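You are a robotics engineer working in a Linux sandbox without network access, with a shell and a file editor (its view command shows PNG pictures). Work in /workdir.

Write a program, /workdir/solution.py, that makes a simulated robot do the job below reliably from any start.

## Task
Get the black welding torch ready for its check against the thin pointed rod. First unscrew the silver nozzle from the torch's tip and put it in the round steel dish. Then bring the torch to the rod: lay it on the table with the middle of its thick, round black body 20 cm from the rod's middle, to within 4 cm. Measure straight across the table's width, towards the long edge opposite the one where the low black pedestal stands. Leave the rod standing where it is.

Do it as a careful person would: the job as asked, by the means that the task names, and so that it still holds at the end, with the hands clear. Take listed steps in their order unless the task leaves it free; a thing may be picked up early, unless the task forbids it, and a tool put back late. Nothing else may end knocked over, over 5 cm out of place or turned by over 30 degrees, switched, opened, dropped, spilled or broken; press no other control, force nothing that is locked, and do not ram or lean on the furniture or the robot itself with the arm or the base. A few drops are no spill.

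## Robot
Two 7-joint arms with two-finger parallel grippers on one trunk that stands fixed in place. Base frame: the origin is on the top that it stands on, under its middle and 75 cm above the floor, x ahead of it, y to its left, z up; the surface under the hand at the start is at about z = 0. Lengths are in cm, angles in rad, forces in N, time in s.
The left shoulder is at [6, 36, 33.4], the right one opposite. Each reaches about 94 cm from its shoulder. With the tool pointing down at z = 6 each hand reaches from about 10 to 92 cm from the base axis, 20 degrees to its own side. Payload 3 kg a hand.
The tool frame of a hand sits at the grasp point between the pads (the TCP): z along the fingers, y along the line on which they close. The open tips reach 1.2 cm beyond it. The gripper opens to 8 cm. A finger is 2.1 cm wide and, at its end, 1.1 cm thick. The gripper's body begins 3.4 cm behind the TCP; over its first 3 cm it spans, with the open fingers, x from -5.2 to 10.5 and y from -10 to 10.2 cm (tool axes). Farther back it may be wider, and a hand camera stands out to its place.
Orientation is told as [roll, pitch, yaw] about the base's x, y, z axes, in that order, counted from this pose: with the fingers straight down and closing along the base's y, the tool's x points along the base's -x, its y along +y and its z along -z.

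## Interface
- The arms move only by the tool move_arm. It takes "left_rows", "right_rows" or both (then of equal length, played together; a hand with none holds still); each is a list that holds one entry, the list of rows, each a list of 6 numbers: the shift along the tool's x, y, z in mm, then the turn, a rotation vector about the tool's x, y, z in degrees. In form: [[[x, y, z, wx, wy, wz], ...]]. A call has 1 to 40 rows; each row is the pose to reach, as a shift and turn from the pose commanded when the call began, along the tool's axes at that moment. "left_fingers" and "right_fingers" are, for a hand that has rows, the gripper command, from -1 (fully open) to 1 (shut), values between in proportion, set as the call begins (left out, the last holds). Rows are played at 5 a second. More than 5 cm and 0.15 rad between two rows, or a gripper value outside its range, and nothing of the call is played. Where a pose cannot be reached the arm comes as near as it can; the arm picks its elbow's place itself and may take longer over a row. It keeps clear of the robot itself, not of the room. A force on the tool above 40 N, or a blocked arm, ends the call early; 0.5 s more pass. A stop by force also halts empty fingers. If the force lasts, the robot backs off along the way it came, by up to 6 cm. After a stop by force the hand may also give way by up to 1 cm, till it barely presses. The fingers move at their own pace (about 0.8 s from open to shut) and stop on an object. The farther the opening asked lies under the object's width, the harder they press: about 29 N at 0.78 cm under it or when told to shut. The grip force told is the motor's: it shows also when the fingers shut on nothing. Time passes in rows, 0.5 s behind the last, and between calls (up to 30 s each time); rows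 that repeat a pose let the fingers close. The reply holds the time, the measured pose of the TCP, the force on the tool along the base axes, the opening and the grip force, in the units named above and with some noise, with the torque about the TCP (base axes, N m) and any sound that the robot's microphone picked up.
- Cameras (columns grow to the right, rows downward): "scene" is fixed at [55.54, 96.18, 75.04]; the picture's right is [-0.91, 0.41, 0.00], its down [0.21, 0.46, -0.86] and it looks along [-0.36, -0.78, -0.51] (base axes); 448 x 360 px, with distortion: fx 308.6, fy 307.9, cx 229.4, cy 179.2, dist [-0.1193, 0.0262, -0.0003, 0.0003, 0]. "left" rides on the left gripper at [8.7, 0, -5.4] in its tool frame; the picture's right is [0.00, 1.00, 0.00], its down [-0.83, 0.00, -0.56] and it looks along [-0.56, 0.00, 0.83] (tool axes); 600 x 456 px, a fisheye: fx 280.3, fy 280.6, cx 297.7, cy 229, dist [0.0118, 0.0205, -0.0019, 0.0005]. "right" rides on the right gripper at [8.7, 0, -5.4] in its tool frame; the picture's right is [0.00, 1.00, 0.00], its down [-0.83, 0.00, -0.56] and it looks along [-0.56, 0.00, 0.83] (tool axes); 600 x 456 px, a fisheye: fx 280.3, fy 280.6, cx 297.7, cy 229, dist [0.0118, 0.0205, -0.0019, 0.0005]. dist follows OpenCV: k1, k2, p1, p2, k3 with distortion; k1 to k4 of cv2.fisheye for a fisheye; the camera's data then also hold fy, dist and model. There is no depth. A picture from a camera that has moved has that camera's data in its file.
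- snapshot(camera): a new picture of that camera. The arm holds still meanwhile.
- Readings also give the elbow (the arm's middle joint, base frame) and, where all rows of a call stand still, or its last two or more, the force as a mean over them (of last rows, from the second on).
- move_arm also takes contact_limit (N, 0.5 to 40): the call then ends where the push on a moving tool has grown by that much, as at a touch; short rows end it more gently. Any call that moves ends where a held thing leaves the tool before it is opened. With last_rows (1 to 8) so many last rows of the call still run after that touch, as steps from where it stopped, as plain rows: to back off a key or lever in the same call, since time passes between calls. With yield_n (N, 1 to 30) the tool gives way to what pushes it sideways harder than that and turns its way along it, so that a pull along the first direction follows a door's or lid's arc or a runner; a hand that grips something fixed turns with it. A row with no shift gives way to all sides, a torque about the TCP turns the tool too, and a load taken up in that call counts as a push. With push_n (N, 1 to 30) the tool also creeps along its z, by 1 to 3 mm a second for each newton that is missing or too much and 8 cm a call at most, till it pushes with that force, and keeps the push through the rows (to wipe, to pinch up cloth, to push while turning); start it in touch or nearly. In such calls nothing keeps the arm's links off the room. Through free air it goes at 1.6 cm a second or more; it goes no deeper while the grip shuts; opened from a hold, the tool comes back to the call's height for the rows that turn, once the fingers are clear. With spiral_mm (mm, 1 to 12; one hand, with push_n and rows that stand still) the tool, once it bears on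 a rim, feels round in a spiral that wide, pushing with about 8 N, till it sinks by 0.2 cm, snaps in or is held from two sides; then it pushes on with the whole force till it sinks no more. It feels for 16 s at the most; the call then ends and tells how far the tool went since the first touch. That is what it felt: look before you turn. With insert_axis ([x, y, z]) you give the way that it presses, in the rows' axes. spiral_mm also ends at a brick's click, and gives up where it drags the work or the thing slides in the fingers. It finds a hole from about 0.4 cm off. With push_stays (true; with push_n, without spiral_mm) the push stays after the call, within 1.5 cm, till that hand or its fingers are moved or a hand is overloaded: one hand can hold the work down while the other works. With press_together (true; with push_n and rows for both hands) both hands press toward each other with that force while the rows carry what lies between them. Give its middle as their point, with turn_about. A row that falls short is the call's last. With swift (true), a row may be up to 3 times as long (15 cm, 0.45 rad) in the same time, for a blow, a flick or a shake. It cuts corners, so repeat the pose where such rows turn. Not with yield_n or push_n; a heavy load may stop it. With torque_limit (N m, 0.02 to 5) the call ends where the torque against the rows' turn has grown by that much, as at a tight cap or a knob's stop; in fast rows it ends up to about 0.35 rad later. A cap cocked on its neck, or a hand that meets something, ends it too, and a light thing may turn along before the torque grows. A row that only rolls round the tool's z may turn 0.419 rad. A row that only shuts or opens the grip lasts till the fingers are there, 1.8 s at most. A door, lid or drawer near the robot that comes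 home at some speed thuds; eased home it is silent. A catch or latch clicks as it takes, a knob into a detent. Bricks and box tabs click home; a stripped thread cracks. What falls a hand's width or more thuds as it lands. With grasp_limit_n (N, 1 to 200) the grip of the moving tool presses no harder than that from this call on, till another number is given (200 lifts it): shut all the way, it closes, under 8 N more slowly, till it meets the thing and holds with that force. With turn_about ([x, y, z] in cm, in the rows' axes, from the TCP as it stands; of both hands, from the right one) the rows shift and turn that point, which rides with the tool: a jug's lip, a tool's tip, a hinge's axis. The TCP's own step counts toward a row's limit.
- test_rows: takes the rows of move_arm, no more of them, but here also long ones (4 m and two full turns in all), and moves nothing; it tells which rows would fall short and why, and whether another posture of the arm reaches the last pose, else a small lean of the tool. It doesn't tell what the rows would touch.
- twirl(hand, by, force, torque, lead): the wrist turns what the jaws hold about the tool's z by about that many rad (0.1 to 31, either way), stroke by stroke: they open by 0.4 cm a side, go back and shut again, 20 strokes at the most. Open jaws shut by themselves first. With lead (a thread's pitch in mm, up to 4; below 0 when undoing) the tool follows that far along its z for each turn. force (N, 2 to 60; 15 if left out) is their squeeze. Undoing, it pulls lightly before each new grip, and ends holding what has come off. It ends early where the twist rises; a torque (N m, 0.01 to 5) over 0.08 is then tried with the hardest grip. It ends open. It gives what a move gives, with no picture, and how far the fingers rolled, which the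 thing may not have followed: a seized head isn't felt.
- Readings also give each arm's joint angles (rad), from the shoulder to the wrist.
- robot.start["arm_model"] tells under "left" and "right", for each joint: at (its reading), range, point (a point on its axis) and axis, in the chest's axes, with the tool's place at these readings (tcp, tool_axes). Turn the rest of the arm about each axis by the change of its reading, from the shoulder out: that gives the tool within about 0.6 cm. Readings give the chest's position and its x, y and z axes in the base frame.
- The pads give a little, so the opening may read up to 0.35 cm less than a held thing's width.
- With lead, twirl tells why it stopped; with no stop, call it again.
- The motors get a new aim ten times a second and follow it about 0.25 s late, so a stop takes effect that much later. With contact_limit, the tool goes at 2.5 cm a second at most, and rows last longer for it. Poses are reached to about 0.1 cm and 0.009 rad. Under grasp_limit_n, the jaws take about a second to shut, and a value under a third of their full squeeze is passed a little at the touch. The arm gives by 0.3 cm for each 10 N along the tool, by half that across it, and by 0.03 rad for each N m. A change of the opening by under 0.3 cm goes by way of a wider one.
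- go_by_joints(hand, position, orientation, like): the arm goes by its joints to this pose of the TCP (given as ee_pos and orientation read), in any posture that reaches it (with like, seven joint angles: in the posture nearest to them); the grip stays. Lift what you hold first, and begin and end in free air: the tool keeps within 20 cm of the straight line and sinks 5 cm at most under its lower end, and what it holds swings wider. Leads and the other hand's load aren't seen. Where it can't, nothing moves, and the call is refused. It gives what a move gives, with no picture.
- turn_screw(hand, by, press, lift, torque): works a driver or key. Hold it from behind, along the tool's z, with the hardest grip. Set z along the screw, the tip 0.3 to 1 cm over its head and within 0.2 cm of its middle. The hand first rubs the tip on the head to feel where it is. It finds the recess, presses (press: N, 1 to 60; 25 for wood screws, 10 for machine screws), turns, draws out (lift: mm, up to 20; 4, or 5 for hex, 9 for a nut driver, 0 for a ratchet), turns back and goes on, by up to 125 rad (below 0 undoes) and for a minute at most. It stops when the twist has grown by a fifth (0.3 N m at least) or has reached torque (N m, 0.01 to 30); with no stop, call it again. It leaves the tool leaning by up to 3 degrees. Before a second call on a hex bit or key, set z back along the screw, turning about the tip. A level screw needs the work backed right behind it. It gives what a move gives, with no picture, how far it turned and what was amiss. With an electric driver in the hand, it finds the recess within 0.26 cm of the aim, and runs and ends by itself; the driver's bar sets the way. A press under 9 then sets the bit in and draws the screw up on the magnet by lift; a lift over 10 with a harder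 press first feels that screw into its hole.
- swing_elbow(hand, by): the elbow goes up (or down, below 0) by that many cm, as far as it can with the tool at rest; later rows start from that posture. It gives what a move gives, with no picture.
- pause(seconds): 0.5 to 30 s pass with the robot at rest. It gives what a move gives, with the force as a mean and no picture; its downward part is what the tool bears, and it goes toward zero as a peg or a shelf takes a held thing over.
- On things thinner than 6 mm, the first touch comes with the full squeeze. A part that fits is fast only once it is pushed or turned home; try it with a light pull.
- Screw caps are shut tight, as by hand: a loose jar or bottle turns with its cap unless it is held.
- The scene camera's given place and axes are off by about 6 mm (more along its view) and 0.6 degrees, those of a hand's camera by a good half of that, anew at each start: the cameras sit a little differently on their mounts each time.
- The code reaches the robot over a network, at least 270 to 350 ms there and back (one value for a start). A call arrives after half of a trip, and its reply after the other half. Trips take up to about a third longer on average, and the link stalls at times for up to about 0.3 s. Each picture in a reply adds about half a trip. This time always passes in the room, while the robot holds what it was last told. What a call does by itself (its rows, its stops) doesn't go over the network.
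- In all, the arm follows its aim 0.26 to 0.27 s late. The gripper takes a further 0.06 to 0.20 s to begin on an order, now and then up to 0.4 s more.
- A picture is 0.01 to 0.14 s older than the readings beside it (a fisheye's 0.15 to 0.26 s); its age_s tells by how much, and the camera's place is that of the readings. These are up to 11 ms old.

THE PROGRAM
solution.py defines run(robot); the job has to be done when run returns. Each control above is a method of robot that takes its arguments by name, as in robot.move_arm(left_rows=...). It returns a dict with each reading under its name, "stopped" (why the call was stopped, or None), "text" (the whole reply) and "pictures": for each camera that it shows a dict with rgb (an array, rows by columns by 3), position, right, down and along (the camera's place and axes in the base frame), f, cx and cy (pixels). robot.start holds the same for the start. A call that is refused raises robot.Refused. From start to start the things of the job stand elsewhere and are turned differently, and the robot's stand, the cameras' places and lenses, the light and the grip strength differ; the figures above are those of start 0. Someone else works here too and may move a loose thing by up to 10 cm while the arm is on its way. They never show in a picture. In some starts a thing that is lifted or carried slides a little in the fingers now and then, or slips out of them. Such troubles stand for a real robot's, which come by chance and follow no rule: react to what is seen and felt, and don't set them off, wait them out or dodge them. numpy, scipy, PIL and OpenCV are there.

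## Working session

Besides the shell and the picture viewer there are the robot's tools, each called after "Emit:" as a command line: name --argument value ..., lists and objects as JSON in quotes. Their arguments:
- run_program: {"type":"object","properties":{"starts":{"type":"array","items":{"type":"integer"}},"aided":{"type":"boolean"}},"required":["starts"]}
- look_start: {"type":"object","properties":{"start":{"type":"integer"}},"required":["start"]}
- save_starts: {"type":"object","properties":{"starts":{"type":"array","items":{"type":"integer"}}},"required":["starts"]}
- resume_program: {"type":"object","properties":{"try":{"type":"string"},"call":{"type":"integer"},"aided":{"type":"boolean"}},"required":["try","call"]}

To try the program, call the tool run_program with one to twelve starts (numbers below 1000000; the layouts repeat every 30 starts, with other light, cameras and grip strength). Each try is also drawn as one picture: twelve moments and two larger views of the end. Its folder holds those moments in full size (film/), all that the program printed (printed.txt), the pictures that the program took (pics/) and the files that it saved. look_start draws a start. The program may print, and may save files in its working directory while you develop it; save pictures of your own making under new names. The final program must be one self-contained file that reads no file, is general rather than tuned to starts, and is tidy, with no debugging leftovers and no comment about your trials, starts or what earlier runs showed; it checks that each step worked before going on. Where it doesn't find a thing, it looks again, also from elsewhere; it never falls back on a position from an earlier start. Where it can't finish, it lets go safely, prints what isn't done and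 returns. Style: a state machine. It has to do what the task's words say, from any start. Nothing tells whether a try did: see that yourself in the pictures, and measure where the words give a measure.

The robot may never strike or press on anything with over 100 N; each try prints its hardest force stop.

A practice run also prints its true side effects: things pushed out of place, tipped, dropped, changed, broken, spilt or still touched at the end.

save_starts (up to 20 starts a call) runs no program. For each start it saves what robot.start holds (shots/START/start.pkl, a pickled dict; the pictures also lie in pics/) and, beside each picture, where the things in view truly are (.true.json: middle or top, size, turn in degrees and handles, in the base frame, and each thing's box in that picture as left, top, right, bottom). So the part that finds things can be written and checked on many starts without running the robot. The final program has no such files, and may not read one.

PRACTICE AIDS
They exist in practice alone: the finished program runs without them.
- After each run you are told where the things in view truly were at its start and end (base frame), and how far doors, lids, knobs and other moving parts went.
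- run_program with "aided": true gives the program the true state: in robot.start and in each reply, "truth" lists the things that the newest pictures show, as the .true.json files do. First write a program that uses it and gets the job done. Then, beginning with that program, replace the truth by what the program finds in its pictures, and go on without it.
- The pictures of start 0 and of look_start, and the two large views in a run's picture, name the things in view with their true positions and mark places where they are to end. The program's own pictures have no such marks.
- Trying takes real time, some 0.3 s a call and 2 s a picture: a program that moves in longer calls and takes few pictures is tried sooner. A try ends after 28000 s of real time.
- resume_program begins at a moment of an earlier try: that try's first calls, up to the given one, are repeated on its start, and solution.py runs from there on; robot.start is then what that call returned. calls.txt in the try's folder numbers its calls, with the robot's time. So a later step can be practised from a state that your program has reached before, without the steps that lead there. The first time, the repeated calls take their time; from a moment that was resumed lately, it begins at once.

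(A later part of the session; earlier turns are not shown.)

Emit:
run_program --starts '[37,53,41,49,44,47,40,56]' --aided true

```text
start 37: the program ran to its end; ended at 314 s after 138 calls; force stops 0; side effects: none; picture: runs/106_start37/film.png
truly, at the start (base frame, cm): welding torch middle [51.9, -26.4, 3.9], turned -19.0 degrees; gas nozzle middle [47.4, -10.9, 1.1], turned -19.0 degrees; steel parts dish middle [55.3, 32.3, 2.1], turned 152.0 degrees; welding table top top [30.0, 10.0, 0.0], turned -90.0 degrees; contact tip middle [54.1, 30.0, 1.7], turned -103.0 degrees; contact tip middle [54.9, 31.5, 1.7], turned -108.0 degrees; contact tip middle [55.7, 33.0, 1.7], turned -113.0 degrees; thin pointed rod middle [37.5, 3.0, 6.9], turned -78.0 degrees; contact tip middle [56.5, 34.5, 1.7], turned -118.0 degrees
truly, at the end (base frame, cm): welding torch middle [22.2, 19.7, 3.9], turned -31.0 degrees; gas nozzle middle [21.2, 35.8, 1.0], turned -31.0 degrees; steel parts dish middle [55.3, 32.3, 2.1], turned 152.0 degrees; welding table top top [30.0, 10.0, 0.0], turned -90.0 degrees; contact tip middle [55.7, 33.0, 1.7], turned -113.0 degrees; contact tip middle [54.9, 31.5, 1.7], turned -108.0 degrees; contact tip middle [56.5, 34.5, 1.7], turned -118.0 degrees; contact tip middle [54.1, 30.0, 1.7], turned -103.0 degrees
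MODE drop [20.88  3.65 10.22  1.88  1.06  1.42  0.25] -5.8
    SOUND 32 heard: thud
Trouble: dropped on purpose
Trouble: the right hand gets at neither the torch's nut nor its neck
Trouble: the right hand gets at neither the torch's nut nor its neck
Trouble: the right hand gets at neither the torch's nut nor its neck
Trouble: the right hand gets at neither the torch's nut nor its neck
Trouble: the right hand gets at neither the torch's nut nor its neck
Not done: the torch does not lie at its place by the rod.

start 53: the program ran to its end; ended at 226 s after 89 calls; force stops 0; side effects: none; picture: runs/106_start53/film.png
truly, at the start (base frame, cm): welding torch middle [51.9, -21.4, 3.9], turned -19.0 degrees; gas nozzle middle [47.4, -5.9, 1.1], turned -19.0 degrees; steel parts dish middle [52.6, 44.2, 2.1], turned 24.0 degrees; welding table top top [30.0, 15.0, 0.0], turned -90.0 degrees; thin pointed rod middle [41.8, 9.3, 6.9], turned -78.0 degrees; contact tip middle [53.6, 41.9, 1.7], turned 114.0 degrees; contact tip middle [52.9, 43.5, 1.7], turned 119.0 degrees; contact tip middle [52.2, 45.0, 1.7], turned 124.0 degrees; contact tip middle [51.6, 46.6, 1.7], turned 129.0 degrees
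truly, at the end (base frame, cm): welding torch middle [24.6, 20.8, 4.6], turned -38.0 degrees; gas nozzle middle [25.4, 36.9, 1.7], turned -38.0 degrees; steel parts dish middle [52.6, 44.2, 2.1], turned 24.0 degrees; welding table top top [30.0, 15.0, 0.0], turned -90.0 degrees; contact tip middle [52.9, 43.5, 1.7], turned 119.0 degrees; contact tip middle [53.6, 41.9, 1.7], turned 114.0 degrees; contact tip middle [52.2, 45.0, 1.7], turned 124.0 degrees; contact tip middle [51.6, 46.6, 1.7], turned 129.0 degrees
MODE drop [22.85  6.83 10.37  1.63  1.33  1.42  0.28] -0.6
Trouble: dropped on purpose
Trouble: the right hand gets at neither the torch's nut nor its neck
Trouble: the right hand gets at neither the torch's nut nor its neck
Trouble: the right hand gets at neither the torch's nut nor its neck
Trouble: the right hand gets at neither the torch's nut nor its neck
Trouble: the right hand gets at neither the torch's nut nor its neck
Not done: the torch does not lie at its place by the rod.

start 41: the program ran to its end; ended at 171 s after 60 calls; force stops 0; side effects: none; picture: runs/106_start41/film.png
truly, at the start (base frame, cm): welding torch middle [51.9, -31.4, 3.9], turned -19.0 degrees; gas nozzle middle [47.4, -15.9, 1.1], turned -19.0 degrees; steel parts dish middle [50.8, 13.8, 2.1], turned -68.0 degrees; welding table top top [30.0, 5.0, 0.0], turned -90.0 degrees; contact tip middle [53.2, 14.8, 1.7], turned 37.0 degrees; contact tip middle [51.6, 14.1, 1.7], turned 32.0 degrees; contact tip middle [50.1, 13.5, 1.7], turned 27.0 degrees; contact tip middle [48.5, 12.8, 1.7], turned 22.0 degrees; thin pointed rod middle [37.6, -1.1, 6.9], turned -78.0 degrees
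truly, at the end (base frame, cm): welding torch middle [21.1, 7.6, 3.0], turned -48.0 degrees; gas nozzle middle [23.4, 23.8, 1.8], turned -48.0 degrees; steel parts dish middle [51.9, 16.1, 2.1], turned -62.0 degrees; welding table top top [30.0, 5.0, 0.0], turned -90.0 degrees; thin pointed rod middle [37.6, -1.1, 6.9], turned -78.0 degrees; contact tip middle [48.9, 13.6, 1.7], turned 29.0 degrees; contact tip middle [50.4, 14.4, 1.7], turned 30.0 degrees; contact tip middle [52.1, 15.1, 1.7], turned 34.0 degrees; contact tip middle [53.9, 15.9, 1.7], turned 38.0 degrees
MODE drop [ 33.92 -14.72  17.88   0.99   1.19   1.42   0.02] -3.9
    SOUND 28 heard: thud
Trouble: dropped on purpose
    check [17.93 -0.64  4.9   1.53  1.59  2.19  0.  ] [37.34 -1.07  0.  ] 0.58

start 49: the program ran to its end; ended at 306 s after 119 calls; force stops 0; side effects: torch was dropped, not set down; picture: runs/106_start49/film.png
truly, at the start (base frame, cm): welding torch middle [51.9, -26.4, 3.9], turned -19.0 degrees; gas nozzle middle [47.4, -10.9, 1.1], turned -19.0 degrees; steel parts dish middle [56.7, 11.9, 2.1], turned 100.0 degrees; welding table top top [30.0, 10.0, 0.0], turned -90.0 degrees; contact tip middle [57.5, 12.0, 1.7], turned -165.0 degrees; contact tip middle [55.8, 11.7, 1.7], turned -160.0 degrees; contact tip middle [59.2, 12.3, 1.7], turned -170.0 degrees; contact tip middle [54.1, 11.5, 1.7], turned -155.0 degrees; thin pointed rod middle [41.8, 6.0, 6.9], turned -78.0 degrees
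truly, at the end (base frame, cm): welding torch middle [25.8, 14.3, 6.3], turned -99.0 degrees; gas nozzle middle [32.3, 29.2, 4.1], turned -99.0 degrees; steel parts dish middle [56.7, 11.9, 2.1], turned 100.0 degrees; welding table top top [30.0, 10.0, 0.0], turned -90.0 degrees; thin pointed rod middle [41.8, 6.0, 6.9], turned -78.0 degrees; contact tip middle [54.1, 11.5, 1.7], turned -155.0 degrees; contact tip middle [55.8, 11.7, 1.7], turned -160.0 degrees; contact tip middle [57.5, 12.0, 1.7], turned -165.0 degrees; contact tip middle [59.2, 12.3, 1.7], turned -170.0 degrees
MODE drop [30.21 -0.5   9.89  2.11  1.13  1.42  0.21] -1.2
    SOUND 28 heard: thud
Trouble: dropped on purpose
Trouble: the right arm was stopped: stopped in row 16 (left hand): the arm was blocked (arm near the other arm
    check [22.13  6.19  4.9   1.19  1.76 -1.42  0.  ] [41.64  6.12  0.  ] 0.64

start 44: the program ran to its end; ended at 302 s after 119 calls; force stops 0; side effects: none; picture: runs/106_start44/film.png
truly, at the start (base frame, cm): welding torch middle [51.9, -26.4, 3.9], turned -19.0 degrees; gas nozzle middle [47.4, -10.9, 1.1], turned -19.0 degrees; steel parts dish middle [52.1, 45.6, 2.1], turned 154.0 degrees; welding table top top [30.0, 10.0, 0.0], turned -90.0 degrees; contact tip middle [51.0, 43.3, 1.7], turned -101.0 degrees; contact tip middle [51.7, 44.8, 1.7], turned -106.0 degrees; contact tip middle [52.5, 46.3, 1.7], turned -111.0 degrees; contact tip middle [53.2, 47.8, 1.7], turned -116.0 degrees
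truly, at the end (base frame, cm): welding torch middle [13.1, 6.9, 3.9], turned -153.0 degrees; gas nozzle middle [15.4, 22.9, 1.1], turned -153.0 degrees; steel parts dish middle [52.1, 45.6, 2.1], turned 154.0 degrees; welding table top top [30.0, 10.0, 0.0], turned -90.0 degrees; thin pointed rod middle [34.1, -2.2, 6.9], turned -78.0 degrees; contact tip middle [51.7, 44.8, 1.7], turned -106.0 degrees; contact tip middle [52.5, 46.3, 1.7], turned -111.0 degrees; contact tip middle [53.2, 47.8, 1.7], turned -116.0 degrees
MODE drop [29.29 -7.98 21.16  1.23  1.61  1.42 -0.02] -2.6
    SOUND 28 heard: thud
Trouble: dropped on purpose
Trouble: the torch is not where it should be
    check [14.44 -2.13  4.9   1.33  1.76 -1.42  0.  ] [34.25 -2.15  0.  ] 0.48

start 47: the program ran to its end; ended at 261 s after 100 calls; force stops 0; side effects: none; picture: runs/106_start47/film.png
truly, at the start (base frame, cm): welding torch middle [51.9, -26.4, 3.9], turned -19.0 degrees; gas nozzle middle [47.4, -10.9, 1.1], turned -19.0 degrees; steel parts dish middle [45.4, 12.5, 2.1], turned -137.0 degrees; welding table top top [30.0, 10.0, 0.0], turned -90.0 degrees; contact tip middle [47.2, 10.6, 1.7], turned -32.0 degrees; contact tip middle [46.0, 11.8, 1.7], turned -37.0 degrees; contact tip middle [44.9, 13.1, 1.7], turned -42.0 degrees; contact tip middle [43.7, 14.3, 1.7], turned -47.0 degrees
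truly, at the end (base frame, cm): welding torch middle [30.9, -3.8, 3.0], turned 37.0 degrees; gas nozzle middle [30.1, -20.2, 1.8], turned 37.0 degrees; steel parts dish middle [45.4, 12.5, 2.1], turned -137.0 degrees; welding table top top [30.0, 10.0, 0.0], turned -90.0 degrees
MODE drop [ 25.9  -18.71  18.19   0.94   1.41   1.42   0.05] -3.4
    SOUND 30 heard: thud
Trouble: dropped on purpose
Trouble: the right arm was stopped: stopped in row 27 (right hand): the force on the tool changed by as much a
Trouble: the right hand gets at neither the torch's nut nor its neck
Trouble: the right hand gets at neither the torch's nut nor its neck
Trouble: the right hand gets at neither the torch's nut nor its neck
Trouble: the right hand gets at neither the torch's nut nor its neck
Not done: the torch does not lie at its place by the rod.

start 40: the program ran to its end; ended at 230 s after 81 calls; force stops 0; side effects: none; picture: runs/106_start40/film.png
truly, at the start (base frame, cm): welding torch middle [51.9, -31.4, 3.9], turned -19.0 degrees; gas nozzle middle [47.4, -15.9, 1.1], turned -19.0 degrees; steel parts dish middle [40.3, 37.4, 2.1], turned -74.0 degrees; welding table top top [30.0, 5.0, 0.0], turned -90.0 degrees; thin pointed rod middle [39.9, -1.8, 6.9], turned -78.0 degrees; contact tip middle [42.8, 38.1, 1.7], turned 31.0 degrees; contact tip middle [41.2, 37.7, 1.7], turned 26.0 degrees; contact tip middle [39.5, 37.2, 1.7], turned 21.0 degrees; contact tip middle [37.9, 36.7, 1.7], turned 16.0 degrees
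truly, at the end (base frame, cm): welding torch middle [24.8, 6.7, 4.6], turned -51.0 degrees; gas nozzle middle [29.0, 22.3, 1.7], turned -51.0 degrees; steel parts dish middle [40.3, 37.4, 2.1], turned -74.0 degrees; welding table top top [30.0, 5.0, 0.0], turned -90.0 degrees; thin pointed rod middle [39.9, -1.8, 6.9], turned -78.0 degrees; contact tip middle [37.9, 36.7, 1.7], turned 16.0 degrees; contact tip middle [39.5, 37.2, 1.7], turned 21.0 degrees; contact tip middle [41.2, 37.7, 1.7], turned 26.0 degrees; contact tip middle [42.8, 38.1, 1.7], turned 31.0 degrees
MODE drop [38.99 -9.96 21.72  1.07  1.22  1.42 -0.01] -2.8
    SOUND 28 heard: thud
Trouble: dropped on purpose
    check [20.35 -1.23  4.9   1.4   1.76  1.42  0.  ] [39.78 -1.75  0.  ] 0.8

start 56: the program ran to its end; ended at 343 s after 139 calls; force stops 0; side effects: none; picture: runs/106_start56/film.png
truly, at the start (base frame, cm): welding torch middle [51.9, -26.4, 3.9], turned -19.0 degrees; gas nozzle middle [47.4, -10.9, 1.1], turned -19.0 degrees; steel parts dish middle [49.2, 33.1, 2.1], turned 77.0 degrees; welding table top top [30.0, 10.0, 0.0], turned -90.0 degrees; contact tip middle [51.6, 32.5, 1.7], turned 167.0 degrees; contact tip middle [50.0, 32.9, 1.7], turned 172.0 degrees; contact tip middle [48.3, 33.3, 1.7], turned 177.0 degrees; contact tip middle [46.7, 33.7, 1.7], turned -178.0 degrees; thin pointed rod middle [28.8, 6.1, 6.9], turned -78.0 degrees
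truly, at the end (base frame, cm): welding torch middle [11.7, -2.3, 3.5], turned 169.0 degrees; gas nozzle middle [18.8, -17.0, 1.4], turned 169.0 degrees; steel parts dish middle [49.2, 33.1, 2.1], turned 77.0 degrees; welding table top top [30.0, 10.0, 0.0], turned -90.0 degrees; thin pointed rod middle [28.8, 6.1, 6.9], turned -78.0 degrees; contact tip middle [46.7, 33.7, 1.7], turned -178.0 degrees; contact tip middle [48.3, 33.3, 1.7], turned 177.0 degrees; contact tip middle [50.0, 32.9, 1.7], turned 172.0 degrees; contact tip middle [51.6, 32.5, 1.7], turned 167.0 degrees
MODE drop [15.39  6.52  8.79 -0.98  1.66  1.42  0.17] 2.7
Trouble: dropped on purpose
Trouble: the right hand does not get round the torch's nut
Trouble: the right hand does not get round the torch's nut
Trouble: the right hand does not get round the torch's nut
Trouble: the right hand does not get round the torch's nut
    check [10.11  6.78  4.9   5.25  1.76  1.42  0.  ] [28.96  6.3   0.  ] 1.67
```

```bash
cd /workdir; for s in 37 53 47 56; do echo "#### $s"; grep -v "  fit\|mount\|table\|reach \|bear \|carry \|test \|back off\|rolls\|nozzle\|dish\|rod \|postures\|== survey\|== recover\|lifted\|carried\|touched" runs/106_start$s/log.txt | awk '/MODE drop/{p=1} p' | sed 's/REFUSED.*/REFUSED/' | uniq -c | cut -c5-150 | tr -s ' ' | head -24; grep "  fit" runs/106_start$s/log.txt | awk 'NF>9' | tail -1; done; grep -B6 -A3 "Trouble: the right arm was" runs/106_start49/log.txt | cut -c1-220
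```

```text
#### 37
 1 MODE drop [20.88 3.65 10.22 1.88 1.06 1.42 0.25] -5.8
 1 SOUND 32 heard: thud
 1 Trouble: dropped on purpose
 1 TRUE welding torch [22.2 19.7 3.9] -31.0 91
 1 == take_torch call 52 t 129.4
 1 == shift_torch call 54 t 139.2
 1 Trouble: the right hand gets at neither the torch's nut nor its neck
 1 == take_torch call 73 t 173.7
 1 == shift_torch call 75 t 183.8
 1 Trouble: the right hand gets at neither the torch's nut nor its neck
 1 == take_torch call 94 t 217.5
 1 == shift_torch call 96 t 227.5
 1 Trouble: the right hand gets at neither the torch's nut nor its neck
 1 == take_torch call 115 t 260.6
 1 == shift_torch call 117 t 270.9
 1 Trouble: the right hand gets at neither the torch's nut nor its neck
 1 == take_torch call 136 t 303.8
 1 == shift_torch call 138 t 314.1
 1 Trouble: the right hand gets at neither the torch's nut nor its neck
 1 == give_up call 138 t 314.1
 1 Not done: the torch does not lie at its place by the rod.
      fit [19.57 12.26  4.9   1.67  1.76 -1.42  0.  ] 0.32 0.17
#### 53
 1 MODE drop [22.85 6.83 10.37 1.63 1.33 1.42 0.28] -0.6
 1 Trouble: dropped on purpose
 1 TRUE welding torch [24.6 20.8 4.6] -38.0 82
 1 == take_torch call 39 t 104.5
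 1 == shift_torch call 41 t 115.4
 1 Trouble: the right hand gets at neither the torch's nut nor its neck
 1 == take_torch call 51 t 132.5
 1 == shift_torch call 53 t 143.1
 1 Trouble: the right hand gets at neither the torch's nut nor its neck
 1 == take_torch call 63 t 159.7
 1 == shift_torch call 65 t 170.6
 1 Trouble: the right hand gets at neither the torch's nut nor its neck
 1 == take_torch call 75 t 187.3
 1 == shift_torch call 77 t 198.6
 1 Trouble: the right hand gets at neither the torch's nut nor its neck
 1 == take_torch call 87 t 215.2
 1 == shift_torch call 89 t 225.9
 1 Trouble: the right hand gets at neither the torch's nut nor its neck
 1 == give_up call 89 t 225.9
 1 Not done: the torch does not lie at its place by the rod.
      fit [21.88 12.29  4.9   1.53  1.76  1.42  0.  ] 0.42 0.33
#### 47
 1 MODE drop [ 25.9 -18.71 18.19 0.94 1.41 1.42 0.05] -3.4
 1 SOUND 30 heard: thud
 1 Trouble: dropped on purpose
 1 TRUE welding torch [33.2 -8.9 3.1] 69.0 108
 1 == take_torch call 42 t 108.3
 1 == shift_torch call 44 t 120.0
 1 shift [ 33.43 -17.82 3.76] [-0.35 0.8 0.48] [26.88 -2.83 4.9 5.12 1.64 -1.95 0. ] [28.65 17.1 4.9 4.12 1.64 -1.95 0. ]
 1 at neck [ 0.08 0.16 -0.07] [-2.2 -0.9 0.9] 2.03
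 1 stop 49 move_arm stopped in row 27 (right hand): the force on the tool changed by as much as was asked; the
 1 Trouble: the right arm was stopped: stopped in row 27 (right hand): the force on the tool changed by as much as was asked; the commanded pose 
 1 TRUE welding torch [30.9 -3.8 3. ] 37.0 109
 1 == take_torch call 62 t 166.6
 1 == shift_torch call 64 t 177.8
 1 Trouble: the right hand gets at neither the torch's nut nor its neck
 1 == take_torch call 74 t 194.9
 1 == shift_torch call 76 t 206.2
 1 Trouble: the right hand gets at neither the torch's nut nor its neck
 1 == take_torch call 86 t 222.0
 1 == shift_torch call 88 t 233.6
 1 Trouble: the right hand gets at neither the torch's nut nor its neck
 1 == take_torch call 98 t 250.1
 1 == shift_torch call 100 t 261.2
 1 Trouble: the right hand gets at neither the torch's nut nor its neck
 1 == give_up call 100 t 261.2
      fit [29.08  4.47  4.9   4.53  1.76 -1.42  0.  ] 0.39 0.23
#### 56
 1 MODE drop [15.39 6.52 8.79 -0.98 1.66 1.42 0.17] 2.7
 1 Trouble: dropped on purpose
 1 TRUE welding torch [16.6 -3.3 3.5] 173.0 101
 1 == take_torch call 41 t 115.9
 1 sight [14.46 5.34 4.9 5.32 1.76 1.72 -0.3 ] 0.57 moved [-0.02 -0.03 0. -0. ]
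 1 sight [14.25 5.6 4.9 5.32 1.76 1.72 -0.3 ] 0.61 moved [-0.21 0.26 0. -0. ]
 1 stop 48 move_arm stopped in row 3 (right hand): the force on the tool changed by as much as was asked; the 
 1 at nut [ 3.2 -0.11 7.9 ] [ 0.3 -0.4 1. ]
 1 Trouble: the right hand does not get round the torch's nut
 1 == take_torch call 60 t 156.2
 1 sight [14.45 5.35 4.9 5.32 1.76 1.72 -0.3 ] 0.59 moved [-0.01 -0.01 0. -0. ]
 1 sight [14.26 5.58 4.9 5.32 1.76 1.72 -0.3 ] 0.6 moved [-0.19 0.23 0. -0. ]
 1 stop 67 move_arm stopped in row 3 (right hand): the force on the tool changed by as much as was asked; the 
 1 at nut [ 3.32 -0. 8.04] [ 0.8 -0.1 -0.1]
 1 Trouble: the right hand does not get round the torch's nut
 1 == take_torch call 79 t 197.1
 1 sight [14.42 5.35 4.9 5.32 1.76 1.72 -0.3 ] 0.57 moved [-0.02 0.04 0. -0. ]
 1 sight [14.25 5.61 4.9 5.32 1.76 1.72 -0.3 ] 0.63 moved [-0.17 0.26 0. -0. ]
 1 stop 86 move_arm stopped in row 3 (right hand): the force on the tool changed by as much as was asked; the 
 1 at nut [ 3.16 -0.01 8.08] [-0.1 0.1 2.6]
 1 Trouble: the right hand does not get round the torch's nut
 1 == take_torch call 98 t 238.1
 1 sight [14.38 5.54 4.9 5.3 1.76 1.72 -0.3 ] 0.57 moved [-0.07 0.23 0. -0.02]
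 1 sight [14.26 5.58 4.9 5.32 1.76 1.72 -0.3 ] 0.61 moved [-0.12 0.04 0. 0.02]
      fit [14.47  5.5   4.9   5.3   1.76  1.42  0.  ] 0.52 0.18
    carry [[22.8, 1.4, 10.5, 1.4, 1.5], [21.4, 4.1, 10.5, 1.1, 1.6], [22.2, 6.1, 9.3, 1.3, 1.6]] [21.76  6.16  4.9   1.08  1.63 -1.72 -0.  ] score -4.64 263
    test right hand wou (row 27: the arm would meet the other arm; short by 0.4 cm and 0.017 r
    carry [[28.9, 3.4, 11.3, 1.6, 1.7], [24.6, 13.4, 10.9, 1.1, 1.3], [20.9, 11.6, 8.4, 0.8, 1.6]] [21.29  5.88  4.9   0.91  1.63 -1.72 -0.  ] score -5.92 272
    test every row is i h
    lifted [ -0.9  -0.5 -11.8] [ 0.13 -0.66 -0.18] 3.62
    stop 83 move_arm stopped in row 16 (left hand): the arm was blocked (arm near the other arm); the commanded
Trouble: the right arm was stopped: stopped in row 16 (left hand): the arm was blocked (arm near the other arm); the commanded pose is now the measured one
== recover call 84 t 219.3
    stop 86 move_arm stopped in row 14 (right hand): the force on the tool changed by as much as was asked; the
      bear [  0.3  -0.3 -12.8] [25.45  9.52  4.63]
```

View /workdir/runs/106_start47/film.png

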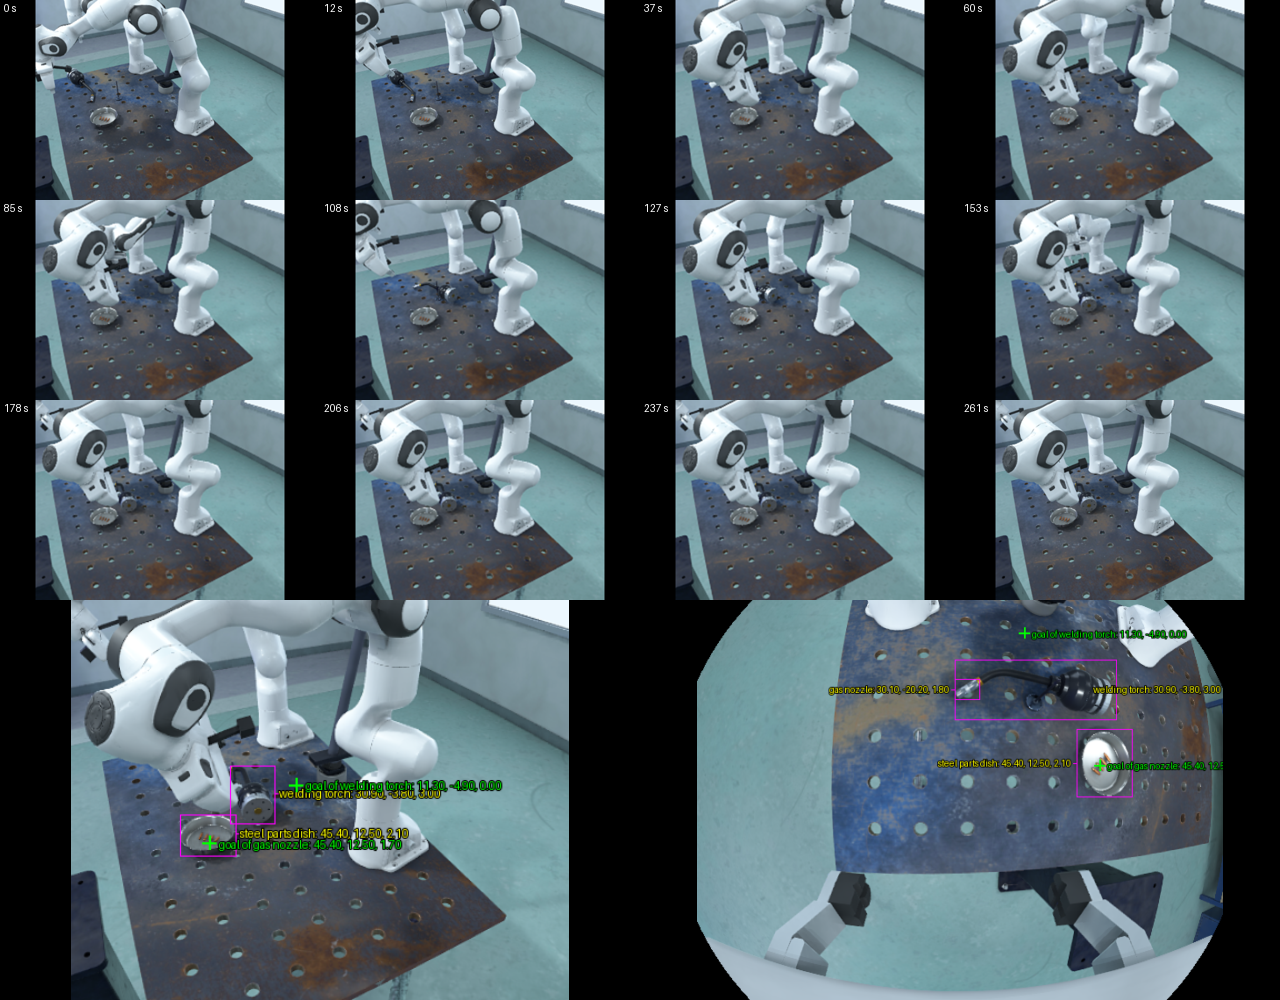

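```bash
cd /workdir && ls && wc -l src/*.py && cat build.py && diff -rq src /tmp/src_104; ls runs | tail -15
```

```text
bak
build.py
dev
dump.py
log.txt
mont.py
pics
runs
shots
solution.py
src
start0
v
  146 src/a_base.py
   89 src/b_body.py
  354 src/c_see.py
  371 src/d_move.py
  503 src/e_job.py
 1463 total
import sys,re,glob
s=''.join(open(f).read() for f in sorted(glob.glob('src/*.py')))
if 'final' in sys.argv: s=''.join(l for l in s.splitlines(True) if not l.strip().startswith('DBG('))
else: s+=open('dev/dbg.py').read()
for a in sys.argv[1:]:
    if a.endswith('.py'): s+='\n'+open(a).read()
open('solution.py','w').write(s); compile(s,'solution.py','exec'); print(len(s.splitlines()),'lines')
Files src/d_move.py and /tmp/src_104/d_move.py differ
Files src/e_job.py and /tmp/src_104/e_job.py differ
104_start809
105_start37
105_start46
105_start49
105_start51
105_start53
105_start57
106_start37
106_start40
106_start41
106_start44
106_start47
106_start49
106_start53
106_start56
```

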